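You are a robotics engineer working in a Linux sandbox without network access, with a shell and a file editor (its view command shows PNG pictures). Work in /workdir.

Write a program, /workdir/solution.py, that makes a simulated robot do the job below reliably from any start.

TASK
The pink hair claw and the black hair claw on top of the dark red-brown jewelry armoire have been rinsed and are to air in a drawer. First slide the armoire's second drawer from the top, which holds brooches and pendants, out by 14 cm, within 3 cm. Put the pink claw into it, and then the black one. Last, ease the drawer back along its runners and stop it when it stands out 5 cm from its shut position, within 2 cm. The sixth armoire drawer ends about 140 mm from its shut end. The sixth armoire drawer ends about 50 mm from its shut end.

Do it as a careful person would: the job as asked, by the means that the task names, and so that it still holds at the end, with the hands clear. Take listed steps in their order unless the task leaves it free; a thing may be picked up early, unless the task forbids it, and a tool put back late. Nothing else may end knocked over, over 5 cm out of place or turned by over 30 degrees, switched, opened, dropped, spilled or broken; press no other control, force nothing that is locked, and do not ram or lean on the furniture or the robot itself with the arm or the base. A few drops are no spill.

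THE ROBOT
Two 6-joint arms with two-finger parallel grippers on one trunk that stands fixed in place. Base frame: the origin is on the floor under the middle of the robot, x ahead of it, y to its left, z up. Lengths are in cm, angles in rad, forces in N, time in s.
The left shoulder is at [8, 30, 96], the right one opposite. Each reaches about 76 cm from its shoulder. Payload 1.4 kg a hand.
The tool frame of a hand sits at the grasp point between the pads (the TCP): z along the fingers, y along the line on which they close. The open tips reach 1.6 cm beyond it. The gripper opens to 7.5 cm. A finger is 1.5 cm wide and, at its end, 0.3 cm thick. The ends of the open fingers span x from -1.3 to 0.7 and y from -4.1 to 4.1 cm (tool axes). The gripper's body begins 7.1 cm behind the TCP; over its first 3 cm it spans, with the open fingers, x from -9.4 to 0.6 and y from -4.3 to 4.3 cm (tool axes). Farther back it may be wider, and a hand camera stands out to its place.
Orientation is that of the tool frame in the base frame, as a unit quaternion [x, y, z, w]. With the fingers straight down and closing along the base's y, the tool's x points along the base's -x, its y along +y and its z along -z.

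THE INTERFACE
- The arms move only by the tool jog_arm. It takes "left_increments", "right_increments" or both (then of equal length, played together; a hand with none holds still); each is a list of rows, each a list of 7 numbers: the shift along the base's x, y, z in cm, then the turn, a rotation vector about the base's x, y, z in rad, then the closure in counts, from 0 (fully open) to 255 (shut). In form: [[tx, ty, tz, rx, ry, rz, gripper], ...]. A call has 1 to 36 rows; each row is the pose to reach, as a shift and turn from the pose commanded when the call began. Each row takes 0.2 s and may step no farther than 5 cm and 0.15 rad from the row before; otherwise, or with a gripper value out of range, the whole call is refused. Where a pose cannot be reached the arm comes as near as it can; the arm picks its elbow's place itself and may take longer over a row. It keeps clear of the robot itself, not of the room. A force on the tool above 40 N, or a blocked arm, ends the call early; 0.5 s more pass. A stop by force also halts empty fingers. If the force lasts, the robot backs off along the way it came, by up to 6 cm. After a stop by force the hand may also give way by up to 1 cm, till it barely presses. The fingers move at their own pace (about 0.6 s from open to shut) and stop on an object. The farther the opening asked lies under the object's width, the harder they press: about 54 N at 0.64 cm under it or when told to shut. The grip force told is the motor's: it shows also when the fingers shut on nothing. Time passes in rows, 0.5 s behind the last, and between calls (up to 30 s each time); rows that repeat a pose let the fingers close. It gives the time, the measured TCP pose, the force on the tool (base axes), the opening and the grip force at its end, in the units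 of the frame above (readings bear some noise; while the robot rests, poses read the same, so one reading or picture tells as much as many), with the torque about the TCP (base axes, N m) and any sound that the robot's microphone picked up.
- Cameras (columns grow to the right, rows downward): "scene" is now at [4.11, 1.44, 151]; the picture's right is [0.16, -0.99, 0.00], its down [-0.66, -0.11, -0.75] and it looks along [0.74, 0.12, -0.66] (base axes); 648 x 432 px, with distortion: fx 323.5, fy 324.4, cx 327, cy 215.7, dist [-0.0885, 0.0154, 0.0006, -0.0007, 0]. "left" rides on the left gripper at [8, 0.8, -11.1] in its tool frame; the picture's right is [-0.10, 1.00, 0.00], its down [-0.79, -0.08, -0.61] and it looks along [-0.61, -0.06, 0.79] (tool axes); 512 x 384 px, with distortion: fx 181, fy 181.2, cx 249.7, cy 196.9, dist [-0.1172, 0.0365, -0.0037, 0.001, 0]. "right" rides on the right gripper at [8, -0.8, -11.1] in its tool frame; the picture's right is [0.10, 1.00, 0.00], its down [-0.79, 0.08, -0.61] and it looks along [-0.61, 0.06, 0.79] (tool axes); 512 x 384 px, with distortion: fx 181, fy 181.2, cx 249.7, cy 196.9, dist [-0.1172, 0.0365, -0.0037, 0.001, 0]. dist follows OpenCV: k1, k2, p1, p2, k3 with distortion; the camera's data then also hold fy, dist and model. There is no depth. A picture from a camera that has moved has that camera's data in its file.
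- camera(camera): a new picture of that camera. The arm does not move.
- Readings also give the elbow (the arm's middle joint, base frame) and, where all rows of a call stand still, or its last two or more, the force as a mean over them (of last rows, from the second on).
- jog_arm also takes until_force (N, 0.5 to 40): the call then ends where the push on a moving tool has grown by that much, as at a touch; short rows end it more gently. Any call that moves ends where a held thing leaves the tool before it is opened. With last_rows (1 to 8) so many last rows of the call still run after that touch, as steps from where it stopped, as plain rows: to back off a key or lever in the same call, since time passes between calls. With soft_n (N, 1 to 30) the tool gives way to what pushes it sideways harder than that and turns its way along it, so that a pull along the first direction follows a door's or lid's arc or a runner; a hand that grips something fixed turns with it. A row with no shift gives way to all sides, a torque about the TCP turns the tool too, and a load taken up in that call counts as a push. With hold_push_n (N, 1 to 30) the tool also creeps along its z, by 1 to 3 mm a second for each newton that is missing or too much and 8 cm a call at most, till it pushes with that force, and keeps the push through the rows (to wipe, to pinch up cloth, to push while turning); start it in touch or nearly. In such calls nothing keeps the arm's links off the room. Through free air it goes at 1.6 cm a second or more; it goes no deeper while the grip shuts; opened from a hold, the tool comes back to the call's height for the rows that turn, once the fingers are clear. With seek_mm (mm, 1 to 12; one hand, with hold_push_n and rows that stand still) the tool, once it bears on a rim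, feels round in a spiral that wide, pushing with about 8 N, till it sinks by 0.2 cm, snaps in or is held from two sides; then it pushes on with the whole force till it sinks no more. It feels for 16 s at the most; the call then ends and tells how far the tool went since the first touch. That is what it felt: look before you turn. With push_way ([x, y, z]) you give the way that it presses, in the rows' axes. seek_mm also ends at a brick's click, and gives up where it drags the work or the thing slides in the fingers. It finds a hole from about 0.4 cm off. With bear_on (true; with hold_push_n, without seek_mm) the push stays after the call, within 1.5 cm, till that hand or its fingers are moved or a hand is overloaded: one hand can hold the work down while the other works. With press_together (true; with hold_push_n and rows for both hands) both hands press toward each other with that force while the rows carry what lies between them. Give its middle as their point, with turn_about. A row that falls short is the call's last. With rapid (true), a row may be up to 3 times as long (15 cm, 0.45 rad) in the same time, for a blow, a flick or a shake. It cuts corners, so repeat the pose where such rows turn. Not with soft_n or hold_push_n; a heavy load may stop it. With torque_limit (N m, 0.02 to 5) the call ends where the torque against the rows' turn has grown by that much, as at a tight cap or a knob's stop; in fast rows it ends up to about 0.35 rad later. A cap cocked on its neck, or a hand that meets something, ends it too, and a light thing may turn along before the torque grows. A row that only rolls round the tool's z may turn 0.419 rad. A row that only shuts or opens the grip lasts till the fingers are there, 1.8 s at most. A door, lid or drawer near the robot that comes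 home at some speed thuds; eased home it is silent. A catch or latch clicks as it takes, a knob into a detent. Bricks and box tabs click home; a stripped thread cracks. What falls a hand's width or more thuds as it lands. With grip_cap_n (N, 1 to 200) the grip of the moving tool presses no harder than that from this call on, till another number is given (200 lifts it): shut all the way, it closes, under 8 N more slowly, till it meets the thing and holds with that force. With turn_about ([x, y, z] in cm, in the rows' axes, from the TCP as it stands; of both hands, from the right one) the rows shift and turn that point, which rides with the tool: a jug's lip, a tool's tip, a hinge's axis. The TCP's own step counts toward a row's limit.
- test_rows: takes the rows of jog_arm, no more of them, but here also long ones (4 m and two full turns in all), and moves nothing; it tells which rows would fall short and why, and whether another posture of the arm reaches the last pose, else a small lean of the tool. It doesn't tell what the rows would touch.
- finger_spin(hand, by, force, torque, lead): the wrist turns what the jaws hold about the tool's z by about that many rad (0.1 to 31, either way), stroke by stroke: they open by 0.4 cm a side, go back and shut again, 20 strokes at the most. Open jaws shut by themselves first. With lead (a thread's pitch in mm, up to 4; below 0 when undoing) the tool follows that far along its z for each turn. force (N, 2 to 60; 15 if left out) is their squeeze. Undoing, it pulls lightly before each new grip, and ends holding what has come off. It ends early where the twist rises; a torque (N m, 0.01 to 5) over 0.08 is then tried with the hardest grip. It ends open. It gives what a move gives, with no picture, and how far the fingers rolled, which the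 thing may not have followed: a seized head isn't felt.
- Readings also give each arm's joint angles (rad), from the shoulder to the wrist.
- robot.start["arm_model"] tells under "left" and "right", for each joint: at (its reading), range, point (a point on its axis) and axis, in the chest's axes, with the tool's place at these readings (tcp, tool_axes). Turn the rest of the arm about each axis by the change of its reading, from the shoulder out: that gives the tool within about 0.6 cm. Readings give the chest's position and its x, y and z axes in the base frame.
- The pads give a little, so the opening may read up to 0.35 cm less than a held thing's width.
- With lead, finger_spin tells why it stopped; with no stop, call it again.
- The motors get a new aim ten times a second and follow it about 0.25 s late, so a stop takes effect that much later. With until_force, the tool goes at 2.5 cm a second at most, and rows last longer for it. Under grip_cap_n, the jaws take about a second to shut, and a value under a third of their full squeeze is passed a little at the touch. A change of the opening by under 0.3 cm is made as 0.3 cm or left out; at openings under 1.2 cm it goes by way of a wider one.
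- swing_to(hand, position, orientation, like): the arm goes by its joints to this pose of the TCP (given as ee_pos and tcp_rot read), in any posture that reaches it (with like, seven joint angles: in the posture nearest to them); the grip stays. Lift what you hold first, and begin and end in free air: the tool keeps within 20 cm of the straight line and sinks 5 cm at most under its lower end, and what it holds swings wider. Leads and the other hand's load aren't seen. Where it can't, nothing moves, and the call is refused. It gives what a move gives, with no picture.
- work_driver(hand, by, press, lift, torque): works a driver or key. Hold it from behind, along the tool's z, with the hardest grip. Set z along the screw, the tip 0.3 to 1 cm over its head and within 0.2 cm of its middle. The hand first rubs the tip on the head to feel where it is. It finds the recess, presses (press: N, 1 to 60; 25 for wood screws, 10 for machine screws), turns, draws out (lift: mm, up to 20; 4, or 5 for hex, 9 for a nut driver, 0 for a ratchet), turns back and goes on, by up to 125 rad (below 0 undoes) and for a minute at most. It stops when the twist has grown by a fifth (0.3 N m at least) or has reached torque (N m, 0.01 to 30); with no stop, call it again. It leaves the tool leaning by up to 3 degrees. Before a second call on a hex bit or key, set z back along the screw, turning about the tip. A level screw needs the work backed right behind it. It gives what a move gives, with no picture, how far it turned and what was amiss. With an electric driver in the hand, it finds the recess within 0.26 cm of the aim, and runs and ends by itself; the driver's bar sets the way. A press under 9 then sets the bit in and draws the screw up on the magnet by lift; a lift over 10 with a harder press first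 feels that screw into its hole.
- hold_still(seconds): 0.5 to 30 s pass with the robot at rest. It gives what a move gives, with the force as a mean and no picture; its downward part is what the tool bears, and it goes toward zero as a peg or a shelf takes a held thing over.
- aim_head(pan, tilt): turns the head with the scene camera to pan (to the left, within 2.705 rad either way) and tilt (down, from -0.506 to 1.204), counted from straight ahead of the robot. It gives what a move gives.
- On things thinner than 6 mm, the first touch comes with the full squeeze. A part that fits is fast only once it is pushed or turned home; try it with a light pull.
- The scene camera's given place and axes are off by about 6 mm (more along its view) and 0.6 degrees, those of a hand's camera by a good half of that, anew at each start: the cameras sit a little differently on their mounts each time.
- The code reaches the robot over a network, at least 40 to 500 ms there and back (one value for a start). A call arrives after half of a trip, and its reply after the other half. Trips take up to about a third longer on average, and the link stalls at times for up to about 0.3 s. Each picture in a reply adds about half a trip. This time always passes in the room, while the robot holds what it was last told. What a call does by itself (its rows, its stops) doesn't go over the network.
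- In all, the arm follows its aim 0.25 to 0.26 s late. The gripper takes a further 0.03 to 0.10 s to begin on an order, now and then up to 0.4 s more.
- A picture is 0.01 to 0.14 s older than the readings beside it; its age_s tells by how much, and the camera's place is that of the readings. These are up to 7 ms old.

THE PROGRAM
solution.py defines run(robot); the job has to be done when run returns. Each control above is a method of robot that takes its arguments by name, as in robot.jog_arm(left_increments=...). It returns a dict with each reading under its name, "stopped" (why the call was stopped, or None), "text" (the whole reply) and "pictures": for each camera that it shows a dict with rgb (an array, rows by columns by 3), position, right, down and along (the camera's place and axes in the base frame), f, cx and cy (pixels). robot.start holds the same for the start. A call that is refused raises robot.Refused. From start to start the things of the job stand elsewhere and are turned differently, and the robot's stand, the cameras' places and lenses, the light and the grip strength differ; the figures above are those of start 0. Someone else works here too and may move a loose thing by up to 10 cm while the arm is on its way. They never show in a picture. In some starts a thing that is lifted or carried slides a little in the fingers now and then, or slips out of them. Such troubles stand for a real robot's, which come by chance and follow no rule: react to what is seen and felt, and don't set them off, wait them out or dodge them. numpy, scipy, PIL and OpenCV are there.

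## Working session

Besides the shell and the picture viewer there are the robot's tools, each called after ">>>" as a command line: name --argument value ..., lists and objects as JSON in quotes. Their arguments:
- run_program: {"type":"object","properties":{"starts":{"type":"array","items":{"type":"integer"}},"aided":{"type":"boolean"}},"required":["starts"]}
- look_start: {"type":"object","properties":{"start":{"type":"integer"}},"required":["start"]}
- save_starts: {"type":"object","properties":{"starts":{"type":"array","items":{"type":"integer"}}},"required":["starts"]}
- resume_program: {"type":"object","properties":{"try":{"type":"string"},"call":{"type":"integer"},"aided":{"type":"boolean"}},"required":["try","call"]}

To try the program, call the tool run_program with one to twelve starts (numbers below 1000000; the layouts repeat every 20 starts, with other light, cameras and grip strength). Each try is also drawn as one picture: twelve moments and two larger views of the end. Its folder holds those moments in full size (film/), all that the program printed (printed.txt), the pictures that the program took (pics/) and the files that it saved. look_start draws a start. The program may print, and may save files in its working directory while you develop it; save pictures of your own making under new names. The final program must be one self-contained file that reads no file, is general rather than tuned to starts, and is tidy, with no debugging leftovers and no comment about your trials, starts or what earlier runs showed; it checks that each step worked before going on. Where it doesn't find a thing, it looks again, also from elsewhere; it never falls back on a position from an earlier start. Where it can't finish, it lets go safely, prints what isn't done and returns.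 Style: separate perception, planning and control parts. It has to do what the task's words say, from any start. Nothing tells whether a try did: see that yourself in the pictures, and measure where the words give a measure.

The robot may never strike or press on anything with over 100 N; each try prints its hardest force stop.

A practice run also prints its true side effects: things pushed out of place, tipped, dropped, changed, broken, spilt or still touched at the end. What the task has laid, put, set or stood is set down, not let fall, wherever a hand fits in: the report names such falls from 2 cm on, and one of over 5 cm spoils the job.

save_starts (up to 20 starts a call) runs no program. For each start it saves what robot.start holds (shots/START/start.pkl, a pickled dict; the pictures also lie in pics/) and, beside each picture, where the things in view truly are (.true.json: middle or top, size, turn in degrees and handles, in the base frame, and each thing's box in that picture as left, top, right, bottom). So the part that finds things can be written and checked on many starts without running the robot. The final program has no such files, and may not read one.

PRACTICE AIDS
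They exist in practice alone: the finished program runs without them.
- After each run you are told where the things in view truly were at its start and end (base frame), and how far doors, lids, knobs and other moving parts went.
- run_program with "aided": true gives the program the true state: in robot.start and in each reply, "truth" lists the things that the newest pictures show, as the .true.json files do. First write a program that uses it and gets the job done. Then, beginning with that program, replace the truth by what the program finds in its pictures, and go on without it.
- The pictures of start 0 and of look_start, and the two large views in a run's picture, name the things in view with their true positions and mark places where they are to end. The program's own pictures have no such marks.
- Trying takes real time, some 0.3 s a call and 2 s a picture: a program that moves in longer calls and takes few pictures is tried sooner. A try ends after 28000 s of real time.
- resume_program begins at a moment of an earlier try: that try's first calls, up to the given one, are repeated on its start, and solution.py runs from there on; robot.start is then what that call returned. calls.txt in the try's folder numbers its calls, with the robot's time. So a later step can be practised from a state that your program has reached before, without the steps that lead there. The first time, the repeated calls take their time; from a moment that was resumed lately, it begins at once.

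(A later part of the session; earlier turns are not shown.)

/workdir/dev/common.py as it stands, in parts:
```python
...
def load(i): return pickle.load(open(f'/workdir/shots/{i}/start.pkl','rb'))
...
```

>>> run_program --starts '[2000,2021,2042,2063,2084,2105,2126,2147,2168,2189]' --aided false

```text
start 2000: the program ran to its end; ended at 247 s after 85 calls; force stops 0; side effects: none; picture: runs/028_start2000/film.png
truly, at the start (base frame, cm): sixth armoire drawer middle [60.1, -12.7, 86.4], slid to 0.0 (shut 0.0, open 20.0); hair claw middle [47.6, -14.5, 105.2], turned 137.0 degrees; hair claw middle [58.8, -10.2, 105.2], turned 114.0 degrees; face wash tube middle [58.3, 37.4, 81.7], turned -105.0 degrees; scrunchie middle [45.4, 48.7, 73.6]; round hairbrush middle [58.6, 44.8, 79.2], turned -135.0 degrees; glass dish middle [24.5, -50.4, 68.7], turned -135.0 degrees; deodorant stick cap middle [15.1, -54.5, 82.1], turned -143.0 degrees; green bubble bath bottle flip top middle [67.5, 35.9, 83.0], turned to -0.0 degrees (shut 0.0, open 150.0); scrunchie middle [19.1, -56.2, 104.1]; witch hazel bottle cap middle [58.6, 51.4, 82.2], turned -105.0 degrees; shower caddy middle [63.1, 43.2, 80.7], turned -93.0 degrees; deodorant stick middle [15.1, -54.5, 74.7], turned -143.0 degrees; bubble bath bottle middle [67.6, 35.9, 77.5], turned -93.0 degrees; witch hazel bottle middle [58.6, 51.4, 77.5], turned -105.0 degrees; armoire side door middle [53.1, -33.2, 62.3], turned to 0.0 degrees (shut 0.0, open 95.0)
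truly, at the end (base frame, cm): sixth armoire drawer middle [56.3, -9.3, 86.4], slid to 5.04 (shut 0.0, open 20.0); hair claw middle [58.5, -5.8, 86.2], turned 129.0 degrees; hair claw middle [52.2, -11.0, 86.2], turned 51.0 degrees; scrunchie middle [19.1, -56.2, 104.1]; back scrubber middle [28.3, -68.6, 114.5], turned -125.0 degrees; toothpaste tube middle [22.6, -72.8, 110.2], turned -135.0 degrees; cologne bottle cap middle [61.1, -33.2, 116.6], turned -127.0 degrees; cologne bottle middle [61.1, -33.2, 110.0], turned -127.0 degrees; woven basket middle [21.9, -76.4, 111.6], turned -135.0 degrees; deodorant stick cap middle [15.1, -54.5, 82.1], turned -143.0 degrees; body mist bottle cap middle [24.2, -78.6, 117.1], turned -135.0 degrees; polish remover bottle middle [18.0, -77.4, 110.5], turned -135.0 degrees; hot line valve middle [64.0, -47.3, 126.4], turned to 90.0 degrees (shut 0.0, open 90.0); body mist bottle middle [54.4, -41.9, 151.4], turned -135.0 degrees
truly, parts that move: sixth armoire drawer slides from 0 (shut) to 200 (open) mm: 0 at the start, 0 to 153.8 on the way, 50.4 at the end; green bubble bath bottle flip top turns from 0 (shut) to 150 (open) degrees: -0 at the start, -0 to -0 on the way, -0 at the end; armoire side door turns from 0 (shut) to 95 (open) degrees: 0 at the start, 0 to 0 on the way, 0 at the end; pink hair claw jaw turns from 0 (shut) to 45 (open) degrees: -0 at the start, -0 to -0 on the way, -0 at the end; top armoire drawer slides from 0 (shut) to 200 (open) mm: 0 at the start, 0 to 0 on the way, 0 at the end; fifth armoire drawer slides from 0 (shut) to 200 (open) mm: 0 at the start, 0 to 0 on the way, 0 at the end; hot line valve turns from 0 (shut) to 90 (open) degrees: 90 at the start, 90 to 90 on the way, 90 at the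 end; black hair claw jaw turns from 0 (shut) to 45 (open) degrees: -0 at the start, -0 to -0 on the way, -0 at the end

start 2021: the program ran to its end; ended at 243 s after 96 calls; force stops 0; side effects: none; picture: runs/028_start2021/film.png
truly, at the start (base frame, cm): sixth armoire drawer middle [76.4, 18.5, 86.4], slid to 0.0 (shut 0.0, open 20.0); hair claw middle [71.6, 21.4, 105.2], turned 89.0 degrees; hair claw middle [68.6, 5.7, 105.2], turned 94.0 degrees; face wash tube middle [39.8, 52.7, 81.7], turned -60.0 degrees; round hairbrush middle [34.8, 58.1, 79.2], turned -90.0 degrees; green bubble bath bottle flip top middle [47.3, 58.1, 83.0], turned to -0.0 degrees (shut 0.0, open 150.0); bubble bath bottle middle [47.4, 58.2, 77.5], turned -48.0 degrees; shower caddy middle [39.1, 60.2, 80.7], turned -48.0 degrees; witch hazel bottle cap middle [30.0, 62.8, 82.2], turned -60.0 degrees; witch hazel bottle middle [30.0, 62.8, 77.5], turned -60.0 degrees; deodorant stick cap middle [74.2, -42.9, 82.1], turned -98.0 degrees; pink hair claw jaw middle [73.3, 21.4, 104.4], turned to -0.0 degrees (shut 0.0, open 45.0); hair roller middle [38.9, 43.7, 52.7], turned -90.0 degrees; top armoire drawer middle [77.5, 18.6, 93.9], slid to 0.0 (shut 0.0, open 20.0); deodorant stick middle [74.2, -42.9, 74.7], turned -98.0 degrees; fifth armoire drawer middle [76.4, 18.5, 77.0], slid to 0.0 (shut 0.0, open 20.0)
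truly, at the end (base frame, cm): sixth armoire drawer middle [71.3, 18.2, 86.4], slid to 5.1 (shut 0.0, open 20.0); hair claw middle [70.1, 22.4, 86.2], turned 90.0 degrees; hair claw middle [74.0, 11.7, 86.2], turned -167.0 degrees; round hairbrush middle [34.8, 58.1, 79.2], turned -90.0 degrees; face wash tube middle [39.8, 52.7, 81.7], turned -60.0 degrees; witch hazel bottle cap middle [30.0, 62.8, 82.2], turned -60.0 degrees; scrunchie middle [22.6, 51.5, 73.6]; green bubble bath bottle flip top middle [47.3, 58.1, 83.0], turned to -0.0 degrees (shut 0.0, open 150.0)
truly, parts that move: sixth armoire drawer slides from 0 (shut) to 200 (open) mm: 0 at the start, 0 to 158.3 on the way, 51 at the end; green bubble bath bottle flip top turns from 0 (shut) to 150 (open) degrees: -0 at the start, -0 to -0 on the way, -0 at the end; pink hair claw jaw turns from 0 (shut) to 45 (open) degrees: -0 at the start, -0 to -0 on the way, -0 at the end; top armoire drawer slides from 0 (shut) to 200 (open) mm: 0 at the start, 0 to 0 on the way, 0 at the end; fifth armoire drawer slides from 0 (shut) to 200 (open) mm: 0 at the start, 0 to 0 on the way, 0 at the end; blue lotion bottle pump slides from 0 (shut) to 12 (open) mm: -0 at the start, -0 to -0 on the way, -0 at the end; black hair claw jaw turns from 0 (shut) to 45 (open) degrees: -0 at the start, -0 to -0 on the way, -0 at the end; fourth armoire drawer slides from 0 (shut) to 200 (open) mm: 0 at the start, 0 to 0 on the way, 0 at the end

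start 2042: the program ran to its end; ended at 269 s after 89 calls; force stops 0; side effects: none; picture: runs/028_start2042/film.png
truly, at the start (base frame, cm): sixth armoire drawer middle [67.2, -5.6, 86.4], slid to 0.0 (shut 0.0, open 20.0); hair claw middle [71.1, 8.5, 105.2], turned -158.0 degrees; hair claw middle [54.8, -4.9, 105.2], turned -104.0 degrees; witch hazel bottle middle [41.0, -50.9, 76.2], turned -128.0 degrees; deodorant stick cap middle [22.1, -47.5, 82.1], turned -143.0 degrees; glass dish middle [31.6, -43.3, 68.7], turned -135.0 degrees; scrunchie middle [26.2, -49.2, 104.1]; deodorant stick middle [22.1, -47.5, 74.7], turned -143.0 degrees; face wash tube middle [65.4, 44.5, 81.7], turned -105.0 degrees; conditioner bottle middle [36.8, -58.0, 76.4], turned -131.0 degrees; scrunchie middle [52.4, 55.8, 73.6]; black hair claw jaw middle [53.2, -4.5, 104.4], turned to -0.0 degrees (shut 0.0, open 45.0); armoire side door middle [60.2, -26.2, 62.3], turned to 0.0 degrees (shut 0.0, open 95.0); body mist bottle cap middle [16.4, -52.9, 79.9], turned -135.0 degrees; foot soak box middle [23.8, -58.2, 75.9], turned -141.0 degrees; round hairbrush middle [65.7, 51.9, 79.2], turned -135.0 degrees
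truly, at the end (base frame, cm): sixth armoire drawer middle [63.3, -2.2, 86.4], slid to 5.14 (shut 0.0, open 20.0); scrunchie middle [26.2, -49.2, 104.1]; scrunchie middle [19.6, -58.2, 103.6]; back scrubber middle [35.4, -61.5, 114.5], turned -125.0 degrees; toothpaste tube middle [29.7, -65.8, 110.2], turned -135.0 degrees; polish remover bottle cap middle [25.1, -70.4, 117.5], turned -135.0 degrees; woven basket middle [29.0, -69.3, 111.6], turned -135.0 degrees; polish remover bottle middle [25.1, -70.4, 110.5], turned -135.0 degrees; body mist bottle cap middle [31.3, -71.6, 117.1], turned -135.0 degrees; body mist bottle middle [31.3, -71.6, 109.8], turned -135.0 degrees; deodorant stick cap middle [22.1, -47.5, 82.1], turned -143.0 degrees; mousse can cap middle [20.5, -75.0, 118.0], turned -135.0 degrees; mousse can middle [20.5, -75.0, 110.8], turned -135.0 degrees; micellar water bottle middle [26.3, -76.5, 110.0], turned -135.0 degrees; body mist bottle cap middle [16.4, -52.9, 79.9], turned -135.0 degrees; antacid bottle cap middle [13.1, -57.6, 82.1], turned -145.0 degrees
truly, parts that move: sixth armoire drawer slides from 0 (shut) to 200 (open) mm: 0 at the start, 0 to 153.4 on the way, 51.4 at the end; black hair claw jaw turns from 0 (shut) to 45 (open) degrees: -0 at the start, -0 to -0 on the way, -0 at the end; armoire side door turns from 0 (shut) to 95 (open) degrees: 0 at the start, 0 to 0 on the way, 0 at the end; top armoire drawer slides from 0 (shut) to 200 (open) mm: 0 at the start, 0 to 0 on the way, 0 at the end; fifth armoire drawer slides from 0 (shut) to 200 (open) mm: 0 at the start, 0 to 0 on the way, 0 at the end; pink hair claw jaw turns from 0 (shut) to 45 (open) degrees: -0 at the start, -0 to -0 on the way, -0 at the end;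 armoire lid turns from 0 (shut) to 88 (open) degrees: -0 at the start, -0 to -0 on the way, -0 at the end; fourth armoire drawer slides from 0 (shut) to 200 (open) mm: 0 at the start, 0 to 0 on the way, 0 at the end

start 2063: the program ran to its end; ended at 246 s after 95 calls; force stops 0; side effects: none; picture: runs/028_start2063/film.png
truly, at the start (base frame, cm): sixth armoire drawer middle [60.1, -26.8, 86.4], slid to 0.0 (shut 0.0, open 20.0); hair claw middle [65.4, -15.8, 105.2], turned 38.0 degrees; hair claw middle [59.7, -24.0, 105.2], turned 113.0 degrees; scrunchie middle [45.4, 34.6, 73.6]; round hairbrush middle [58.6, 30.7, 79.2], turned -135.0 degrees; witch hazel bottle cap middle [58.6, 37.3, 82.2], turned -105.0 degrees; face wash tube middle [58.3, 23.3, 81.7], turned -105.0 degrees; witch hazel bottle middle [58.6, 37.3, 77.5], turned -105.0 degrees; shower caddy middle [63.1, 29.0, 80.7], turned -93.0 degrees; blue lotion bottle pump middle [67.9, 29.2, 86.8], slid to -0.0 (shut 0.0, open 1.2); green bubble bath bottle flip top middle [67.5, 21.8, 83.0], turned to -0.0 degrees (shut 0.0, open 150.0); micellar water bottle cap middle [68.5, 36.2, 83.6], turned -105.0 degrees; lotion bottle middle [67.9, 28.8, 78.3], turned -93.0 degrees; bubble bath bottle middle [67.6, 21.8, 77.5], turned -93.0 degrees; top armoire drawer middle [60.9, -27.5, 93.9], slid to 0.0 (shut 0.0, open 20.0); micellar water bottle middle [68.5, 36.2, 78.3], turned -105.0 degrees
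truly, at the end (base frame, cm): sixth armoire drawer middle [56.2, -23.4, 86.4], slid to 5.16 (shut 0.0, open 20.0); hair claw middle [53.8, -24.8, 86.2], turned 27.0 degrees; scrunchie middle [19.1, -70.4, 104.1]; cologne bottle cap middle [61.1, -47.3, 116.6], turned -127.0 degrees; cologne bottle middle [61.1, -47.3, 110.0], turned -127.0 degrees; brooch middle [48.1, -28.3, 84.5], turned 91.0 degrees; armoire lid middle [64.3, -30.7, 102.2], turned to -0.0 degrees (shut 0.0, open 88.0); top armoire drawer middle [60.9, -27.5, 93.9], slid to 0.0 (shut 0.0, open 20.0); back scrubber middle [28.3, -82.7, 114.5], turned -125.0 degrees; black hair claw jaw middle [54.6, -26.3, 85.4], turned to -0.0 degrees (shut 0.0, open 45.0)
truly, parts that move: sixth armoire drawer slides from 0 (shut) to 200 (open) mm: 0 at the start, 0 to 154.2 on the way, 51.6 at the end; blue lotion bottle pump slides from 0 (shut) to 12 (open) mm: -0 at the start, -0 to -0 on the way, -0 at the end; green bubble bath bottle flip top turns from 0 (shut) to 150 (open) degrees: -0 at the start, -0 to -0 on the way, -0 at the end; top armoire drawer slides from 0 (shut) to 200 (open) mm: 0 at the start, 0 to 0 on the way, 0 at the end; fifth armoire drawer slides from 0 (shut) to 200 (open) mm: 0 at the start, 0 to 0 on the way, 0 at the end; black hair claw jaw turns from 0 (shut) to 45 (open) degrees: -0 at the start, -0 to -0 on the way, -0 at the end; fourth armoire drawer slides from 0 (shut) to 200 (open) mm: 0 at the start, 0 to 0 on the way, 0 at the end; armoire lid turns from 0 (shut) to 88 (open) degrees: -0 at the start, -0 to -0 on the way, -0 at the end

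start 2084: the program ran to its end; ended at 243 s after 86 calls; force stops 0; side effects: none; picture: runs/028_start2084/film.png
truly, at the start (base frame, cm): sixth armoire drawer middle [67.2, -33.9, 86.4], slid to 0.0 (shut 0.0, open 20.0); hair claw middle [69.6, -35.9, 105.2], turned 22.0 degrees; hair claw middle [61.6, -34.6, 105.2], turned -119.0 degrees; scrunchie middle [52.4, 27.5, 73.6]; witch hazel bottle cap middle [65.6, 30.2, 82.2], turned -105.0 degrees; round hairbrush middle [65.7, 23.6, 79.2], turned -135.0 degrees; witch hazel bottle middle [65.6, 30.2, 77.5], turned -105.0 degrees; face wash tube middle [65.4, 16.2, 81.7], turned -105.0 degrees; shower caddy middle [70.2, 21.9, 80.7], turned -93.0 degrees; black hair claw jaw middle [60.1, -33.8, 104.4], turned to -0.0 degrees (shut 0.0, open 45.0); micellar water bottle cap middle [75.6, 29.2, 83.6], turned -105.0 degrees; blue lotion bottle pump middle [75.0, 22.1, 86.8], slid to -0.0 (shut 0.0, open 1.2); lotion bottle middle [75.0, 21.7, 78.3], turned -93.0 degrees; top armoire drawer middle [68.0, -34.5, 93.9], slid to 0.0 (shut 0.0, open 20.0); fifth armoire drawer middle [67.1, -33.8, 77.0], slid to 0.0 (shut 0.0, open 20.0); green bubble bath bottle flip top middle [74.6, 14.7, 83.0], turned to -0.0 degrees (shut 0.0, open 150.0)
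truly, at the end (base frame, cm): sixth armoire drawer middle [63.4, -30.6, 86.4], slid to 5.04 (shut 0.0, open 20.0); hair claw middle [60.5, -33.6, 86.2], turned 29.0 degrees; hair claw middle [67.1, -28.1, 86.2], turned -139.0 degrees; scrunchie middle [26.2, -77.4, 104.1]
truly, parts that move: sixth armoire drawer slides from 0 (shut) to 200 (open) mm: 0 at the start, 0 to 154 on the way, 50.4 at the end; black hair claw jaw turns from 0 (shut) to 45 (open) degrees: -0 at the start, -0 to -0 on the way, -0 at the end; blue lotion bottle pump slides from 0 (shut) to 12 (open) mm: -0 at the start, -0 to -0 on the way, -0 at the end; top armoire drawer slides from 0 (shut) to 200 (open) mm: 0 at the start, 0 to 0 on the way, 0 at the end; fifth armoire drawer slides from 0 (shut) to 200 (open) mm: 0 at the start, 0 to 0 on the way, 0 at the end; green bubble bath bottle flip top turns from 0 (shut) to 150 (open) degrees: -0 at the start, -0 to -0 on the way, -0 at the end; fourth armoire drawer slides from 0 (shut) to 200 (open) mm: 0 at the start, 0 to 0 on the way, 0 at the end; pink hair claw jaw turns from 0 (shut) to 45 (open) degrees: -0 at the start, -0 to 45 on the way, -0 at the end

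start 2105: the program ran to its end; ended at 249 s after 87 calls; force stops 0; side effects: none; picture: runs/028_start2105/film.png
truly, at the start (base frame, cm): sixth armoire drawer middle [60.1, -26.8, 86.4], slid to 0.0 (shut 0.0, open 20.0); hair claw middle [64.5, -17.5, 105.2], turned 127.0 degrees; hair claw middle [56.7, -38.0, 105.2], turned -135.0 degrees; scrunchie middle [45.4, 34.6, 73.6]; round hairbrush middle [58.6, 30.7, 79.2], turned -135.0 degrees; witch hazel bottle cap middle [58.6, 37.3, 82.2], turned -105.0 degrees; face wash tube middle [58.3, 23.3, 81.7], turned -105.0 degrees; witch hazel bottle middle [58.6, 37.3, 77.5], turned -105.0 degrees; shower caddy middle [63.1, 29.0, 80.7], turned -93.0 degrees; blue lotion bottle pump middle [67.9, 29.2, 86.8], slid to -0.0 (shut 0.0, open 1.2); green bubble bath bottle flip top middle [67.5, 21.8, 83.0], turned to -0.0 degrees (shut 0.0, open 150.0); micellar water bottle cap middle [68.5, 36.2, 83.6], turned -105.0 degrees; lotion bottle middle [67.9, 28.8, 78.3], turned -93.0 degrees; bubble bath bottle middle [67.6, 21.8, 77.5], turned -93.0 degrees; micellar water bottle middle [68.5, 36.2, 78.3], turned -105.0 degrees; top armoire drawer middle [60.9, -27.5, 93.9], slid to 0.0 (shut 0.0, open 20.0)
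truly, at the end (base frame, cm): sixth armoire drawer middle [56.2, -23.4, 86.4], slid to 5.18 (shut 0.0, open 20.0); hair claw middle [52.4, -26.6, 86.2], turned 51.0 degrees; scrunchie middle [19.1, -70.4, 104.1]; cologne bottle cap middle [61.1, -47.3, 116.6], turned -127.0 degrees; cologne bottle middle [61.1, -47.3, 110.0], turned -127.0 degrees; brooch middle [48.1, -28.3, 84.5], turned 91.0 degrees; armoire lid middle [64.3, -30.7, 102.2], turned to -0.0 degrees (shut 0.0, open 88.0); back scrubber middle [28.3, -82.7, 114.5], turned -125.0 degrees; pink hair claw jaw middle [53.7, -27.7, 85.4], turned to -0.0 degrees (shut 0.0, open 45.0)
truly, parts that move: sixth armoire drawer slides from 0 (shut) to 200 (open) mm: 0 at the start, 0 to 153.2 on the way, 51.8 at the end; blue lotion bottle pump slides from 0 (shut) to 12 (open) mm: -0 at the start, -0 to -0 on the way, -0 at the end; green bubble bath bottle flip top turns from 0 (shut) to 150 (open) degrees: -0 at the start, -0 to -0 on the way, -0 at the end; top armoire drawer slides from 0 (shut) to 200 (open) mm: 0 at the start, 0 to 0 on the way, 0 at the end; fifth armoire drawer slides from 0 (shut) to 200 (open) mm: 0 at the start, 0 to 0 on the way, 0 at the end; black hair claw jaw turns from 0 (shut) to 45 (open) degrees: -0 at the start, -0 to -0 on the way, -0 at the end; fourth armoire drawer slides from 0 (shut) to 200 (open) mm: 0 at the start, 0 to 0 on the way, 0 at the end; armoire lid turns from 0 (shut) to 88 (open) degrees: -0 at the start, -0 to -0 on the way, -0 at the end

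start 2126: the program ran to its end; ended at 233 s after 87 calls; force stops 0; side effects: none; picture: runs/028_start2126/film.png
truly, at the start (base frame, cm): sixth armoire drawer middle [67.2, -26.8, 86.4], slid to 0.0 (shut 0.0, open 20.0); hair claw middle [64.2, -23.2, 105.2], turned 121.0 degrees; hair claw middle [53.6, -33.7, 105.2], turned -157.0 degrees; scrunchie middle [52.4, 34.6, 73.6]; round hairbrush middle [65.7, 30.7, 79.2], turned -135.0 degrees; witch hazel bottle cap middle [65.6, 37.3, 82.2], turned -105.0 degrees; black hair claw jaw middle [52.9, -32.1, 104.4], turned to -0.0 degrees (shut 0.0, open 45.0); face wash tube middle [65.4, 23.3, 81.7], turned -105.0 degrees; witch hazel bottle middle [65.6, 37.3, 77.5], turned -105.0 degrees; shower caddy middle [70.2, 29.0, 80.7], turned -93.0 degrees; blue lotion bottle pump middle [75.0, 29.2, 86.8], slid to -0.0 (shut 0.0, open 1.2); green bubble bath bottle flip top middle [74.6, 21.8, 83.0], turned to -0.0 degrees (shut 0.0, open 150.0); micellar water bottle cap middle [75.6, 36.2, 83.6], turned -105.0 degrees; lotion bottle middle [75.0, 28.8, 78.3], turned -93.0 degrees; bubble bath bottle middle [74.6, 21.8, 77.5], turned -93.0 degrees; top armoire drawer middle [68.0, -27.5, 93.9], slid to 0.0 (shut 0.0, open 20.0)
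truly, at the end (base frame, cm): sixth armoire drawer middle [63.2, -23.3, 86.4], slid to 5.25 (shut 0.0, open 20.0); hair claw middle [65.1, -21.1, 86.2], turned 42.0 degrees; hair claw middle [70.9, -17.2, 86.2], turned -153.0 degrees; scrunchie middle [26.2, -70.4, 104.1]; scrunchie middle [19.6, -79.4, 103.6]
truly, parts that move: sixth armoire drawer slides from 0 (shut) to 200 (open) mm: 0 at the start, 0 to 153.2 on the way, 52.5 at the end; black hair claw jaw turns from 0 (shut) to 45 (open) degrees: -0 at the start, -0 to -0 on the way, -0 at the end; blue lotion bottle pump slides from 0 (shut) to 12 (open) mm: -0 at the start, -0 to -0 on the way, -0 at the end; green bubble bath bottle flip top turns from 0 (shut) to 150 (open) degrees: -0 at the start, -0 to -0 on the way, -0 at the end; top armoire drawer slides from 0 (shut) to 200 (open) mm: 0 at the start, 0 to 0 on the way, 0 at the end; fifth armoire drawer slides from 0 (shut) to 200 (open) mm: 0 at the start, 0 to 0 on the way, 0 at the end; pink hair claw jaw turns from 0 (shut) to 45 (open) degrees: -0 at the start, -0 to -0 on the way, -0 at the end; fourth armoire drawer slides from 0 (shut) to 200 (open) mm: 0 at the start, 0 to 0 on the way, 0 at the end

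start 2147: the program ran to its end; ended at 241 s after 91 calls; force stops 0; side effects: none; picture: runs/028_start2147/film.png
truly, at the start (base frame, cm): sixth armoire drawer middle [66.4, 23.5, 86.4], slid to 0.0 (shut 0.0, open 20.0); hair claw middle [60.4, 40.8, 105.2], turned 174.0 degrees; hair claw middle [59.0, 4.1, 105.2], turned 36.0 degrees; deodorant stick cap middle [64.2, -37.9, 82.1], turned -98.0 degrees; face wash tube middle [29.8, 57.7, 81.7], turned -60.0 degrees; deodorant stick middle [64.2, -37.9, 74.7], turned -98.0 degrees; body mist bottle cap middle [64.0, -45.8, 79.9], turned -90.0 degrees; body mist bottle middle [64.0, -45.8, 73.0], turned -90.0 degrees; scrunchie middle [68.3, -36.2, 104.1]; antacid bottle cap middle [65.0, -51.4, 82.1], turned -100.0 degrees; glass dish middle [68.0, -28.3, 68.7], turned -90.0 degrees; scrunchie middle [12.6, 56.5, 73.6]; bubble bath bottle middle [37.4, 63.2, 77.5], turned -48.0 degrees; pink hair claw jaw middle [60.6, 42.4, 104.4], turned to -0.0 degrees (shut 0.0, open 45.0); antacid bottle middle [65.0, -51.4, 74.4], turned -100.0 degrees; shower caddy middle [29.1, 65.2, 80.7], turned -48.0 degrees
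truly, at the end (base frame, cm): sixth armoire drawer middle [61.5, 23.2, 86.4], slid to 5.0 (shut 0.0, open 20.0); hair claw middle [60.3, 26.9, 86.2], turned -174.0 degrees; hair claw middle [61.4, 18.5, 86.2], turned 106.0 degrees; face wash tube middle [29.8, 57.7, 81.7], turned -60.0 degrees; blue lotion bottle pump middle [32.4, 68.7, 86.8], slid to -0.0 (shut 0.0, open 1.2); round hairbrush middle [24.8, 63.1, 79.2], turned -90.0 degrees; green bubble bath bottle flip top middle [37.3, 63.1, 83.0], turned to -0.0 degrees (shut 0.0, open 150.0)
truly, parts that move: sixth armoire drawer slides from 0 (shut) to 200 (open) mm: 0 at the start, 0 to 156.6 on the way, 50 at the end; pink hair claw jaw turns from 0 (shut) to 45 (open) degrees: -0 at the start, -0 to -0 on the way, -0 at the end; relief valve lever turns from 0 (shut) to 50 (open) degrees: -0 at the start, -0 to -0 on the way, -0 at the end; blue lotion bottle pump slides from 0 (shut) to 12 (open) mm: -0 at the start, -0 to -0 on the way, -0 at the end; green bubble bath bottle flip top turns from 0 (shut) to 150 (open) degrees: -0 at the start, -0 to -0 on the way, -0 at the end; top armoire drawer slides from 0 (shut) to 200 (open) mm: 0 at the start, 0 to 0 on the way, 0 at the end; black hair claw jaw turns from 0 (shut) to 45 (open) degrees: -0 at the start, -0 to -0 on the way, -0 at the end; fifth armoire drawer slides from 0 (shut) to 200 (open) mm: 0 at the start, 0 to 0 on the way, 0 at the end

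start 2168: the program ran to its end; ended at 249 s after 88 calls; force stops 0; side effects: none; picture: runs/028_start2168/film.png
truly, at the start (base frame, cm): sixth armoire drawer middle [60.1, -19.7, 86.4], slid to 0.0 (shut 0.0, open 20.0); hair claw middle [61.3, -9.7, 105.2], turned -33.0 degrees; hair claw middle [44.7, -31.2, 105.2], turned -168.0 degrees; scrunchie middle [45.4, 41.7, 73.6]; face wash tube middle [58.3, 30.3, 81.7], turned -105.0 degrees; round hairbrush middle [58.6, 37.7, 79.2], turned -135.0 degrees; black hair claw jaw middle [44.3, -29.5, 104.4], turned to -0.0 degrees (shut 0.0, open 45.0); shower caddy middle [63.1, 36.1, 80.7], turned -93.0 degrees; green bubble bath bottle flip top middle [67.5, 28.9, 83.0], turned to -0.0 degrees (shut 0.0, open 150.0); glass dish middle [24.5, -57.5, 68.7], turned -135.0 degrees; blue lotion bottle pump middle [67.9, 36.3, 86.8], slid to -0.0 (shut 0.0, open 1.2); bubble bath bottle middle [67.6, 28.8, 77.5], turned -93.0 degrees; lotion bottle middle [67.9, 35.8, 78.3], turned -93.0 degrees; deodorant stick middle [15.1, -61.6, 74.7], turned -143.0 degrees; scrunchie middle [19.1, -63.3, 104.1]; micellar water bottle middle [68.5, 43.3, 78.3], turned -105.0 degrees
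truly, at the end (base frame, cm): sixth armoire drawer middle [56.3, -16.4, 86.4], slid to 5.09 (shut 0.0, open 20.0); hair claw middle [59.8, -10.7, 86.2], turned -41.0 degrees; scrunchie middle [19.1, -63.3, 104.1]; back scrubber middle [28.3, -75.7, 114.5], turned -125.0 degrees; cologne bottle cap middle [61.1, -40.3, 116.6], turned -127.0 degrees; cologne bottle middle [61.1, -40.3, 110.0], turned -127.0 degrees; toothpaste tube middle [22.6, -79.9, 110.2], turned -135.0 degrees; deodorant stick cap middle [15.1, -61.6, 82.1], turned -143.0 degrees; hot line valve middle [64.0, -54.4, 126.4], turned to 90.0 degrees (shut 0.0, open 90.0); woven basket middle [21.9, -83.4, 111.6], turned -135.0 degrees
truly, parts that move: sixth armoire drawer slides from 0 (shut) to 200 (open) mm: 0 at the start, 0 to 153 on the way, 50.9 at the end; black hair claw jaw turns from 0 (shut) to 45 (open) degrees: -0 at the start, -0 to -0 on the way, -0 at the end; green bubble bath bottle flip top turns from 0 (shut) to 150 (open) degrees: -0 at the start, -0 to -0 on the way, -0 at the end; blue lotion bottle pump slides from 0 (shut) to 12 (open) mm: -0 at the start, -0 to -0 on the way, -0 at the end; armoire side door turns from 0 (shut) to 95 (open) degrees: 0 at the start, 0 to 0 on the way, 0 at the end; top armoire drawer slides from 0 (shut) to 200 (open) mm: 0 at the start, 0 to 0 on the way, 0 at the end; fifth armoire drawer slides from 0 (shut) to 200 (open) mm: 0 at the start, 0 to 0 on the way, 0 at the end; armoire lid turns from 0 (shut) to 88 (open) degrees: -0 at the start, -0 to -0 on the way, -0 at the end

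start 2189: the program ran to its end; ended at 298 s after 116 calls; force stops 0; side effects: none; picture: runs/028_start2189/film.png
truly, at the start (base frame, cm): sixth armoire drawer middle [67.2, -26.8, 86.4], slid to 0.0 (shut 0.0, open 20.0); hair claw middle [75.0, -17.2, 105.2], turned -31.0 degrees; hair claw middle [64.4, -20.8, 105.2], turned -84.0 degrees; scrunchie middle [52.4, 34.6, 73.6]; round hairbrush middle [65.7, 30.7, 79.2], turned -135.0 degrees; witch hazel bottle cap middle [65.6, 37.3, 82.2], turned -105.0 degrees; face wash tube middle [65.4, 23.3, 81.7], turned -105.0 degrees; witch hazel bottle middle [65.6, 37.3, 77.5], turned -105.0 degrees; shower caddy middle [70.2, 29.0, 80.7], turned -93.0 degrees; blue lotion bottle pump middle [75.0, 29.2, 86.8], slid to -0.0 (shut 0.0, open 1.2); green bubble bath bottle flip top middle [74.6, 21.8, 83.0], turned to -0.0 degrees (shut 0.0, open 150.0); micellar water bottle cap middle [75.6, 36.2, 83.6], turned -105.0 degrees; black hair claw jaw middle [62.7, -20.9, 104.4], turned to -0.0 degrees (shut 0.0, open 45.0); lotion bottle middle [75.0, 28.8, 78.3], turned -93.0 degrees; bubble bath bottle middle [74.6, 21.8, 77.5], turned -93.0 degrees; top armoire drawer middle [68.0, -27.5, 93.9], slid to 0.0 (shut 0.0, open 20.0)
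truly, at the end (base frame, cm): sixth armoire drawer middle [63.2, -23.4, 86.4], slid to 5.24 (shut 0.0, open 20.0); hair claw middle [57.7, -26.3, 86.8], turned 50.0 degrees; hair claw middle [65.7, -21.7, 86.2], turned -124.0 degrees; scrunchie middle [26.2, -70.4, 104.1]; scrunchie middle [19.6, -79.4, 103.6]; cologne bottle cap middle [68.2, -47.3, 116.6], turned -127.0 degrees
truly, parts that move: sixth armoire drawer slides from 0 (shut) to 200 (open) mm: 0 at the start, 0 to 153.6 on the way, 52.4 at the end; blue lotion bottle pump slides from 0 (shut) to 12 (open) mm: -0 at the start, -0 to -0 on the way, -0 at the end; green bubble bath bottle flip top turns from 0 (shut) to 150 (open) degrees: -0 at the start, -0 to -0 on the way, -0 at the end; black hair claw jaw turns from 0 (shut) to 45 (open) degrees: -0 at the start, -0 to -0 on the way, -0 at the end; top armoire drawer slides from 0 (shut) to 200 (open) mm: 0 at the start, 0 to 0 on the way, 0 at the end; fifth armoire drawer slides from 0 (shut) to 200 (open) mm: 0 at the start, 0 to 0 on the way, 0 at the end; fourth armoire drawer slides from 0 (shut) to 200 (open) mm: 0 at the start, 0 to 0 on the way, 0 at the end; armoire lid turns from 0 (shut) to 88 (open) degrees: -0 at the start, -0 to -0 on the way, -0 at the end
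```

```bash
cd /workdir; ls runs/028_start2042/pics | head -60 | tr '\n' ' '; echo; sed -n 66,92p runs/028_start2042/calls.txt | cut -c1-150; cat runs/028_*/printed.txt | wc -c
```

```text
000_left.json 000_left.png 000_right.json 000_right.png 000_scene.json 000_scene.png 006_scene.json 006_scene.png 010_left.json 010_left.png 012_left.json 012_left.png 019_left.json 019_left.png 027_scene.json 027_scene.png 030_left.json 030_left.png 033_scene.json 033_scene.png 037_left.json 037_left.png 040_left.json 040_left.png 045_left.json 045_left.png 053_left.json 053_left.png 058_left.json 058_left.png 065_left.json 065_left.png 067_scene.json 067_scene.png 071_right.json 071_right.png 074_right.json 074_right.png 078_right.json 078_right.png 086_right.json 086_right.png 090_right.json 090_right.png 096_right.json 096_right.png 101_left.json 101_left.png 104_left.json 104_left.png 109_left.json 109_left.png 116_scene.json 116_scene.png 
66 205.8 s jog_arm
67 206.2 s camera
68 211.7 s jog_arm
69 213.2 s jog_arm
70 216.9 s jog_arm
71 223.1 s jog_arm
72 223.5 s camera
73 229.2 s jog_arm
74 233.7 s jog_arm
75 238.0 s jog_arm
76 238.4 s camera
77 242.7 s jog_arm
78 243.0 s camera
79 245.9 s jog_arm
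80 248.2 s jog_arm
81 250.5 s jog_arm
82 254.4 s jog_arm
83 254.8 s camera
84 258.4 s jog_arm
85 259.9 s jog_arm
86 261.4 s jog_arm
87 263.8 s jog_arm
88 268.7 s jog_arm
89 269.0 s camera
0
```

```bash
cd /workdir; cat > dev/ends.py <<'E'
import sys,glob,cv2,json,numpy as np,re
tiles=[]
for d in sorted(glob.glob(f'/workdir/runs/{sys.argv[1]}*')):
    P=sorted(glob.glob(d+'/pics/*.png'),key=lambda f:int(f.split('/')[-1].split('_')[0]))
    hand=[f for f in P[3:] if 'scene' not in f]
    hi=[f for f in hand if json.load(open(f[:-3]+'json'))['position'][2]>101]
    a=cv2.imread(hi[-1])[0:250,60:450]; a=cv2.resize(a,(312,200))
    s=cv2.imread([f for f in P if 'scene' in f][-1])[120:290,225:425]; s=cv2.resize(s,(235,200))
    t=np.hstack([a,s]); cv2.putText(t,d.split('start')[1],(4,16),0,.55,(0,255,255),2); tiles.append(t)
while len(tiles)%3: tiles.append(0*tiles[0])
cv2.imwrite('/workdir/view/ends.png',np.vstack([np.hstack(tiles[i:i+3]) for i in range(0,len(tiles),3)]))
E
python3 dev/ends.py 028
```

```text
(no output)
```

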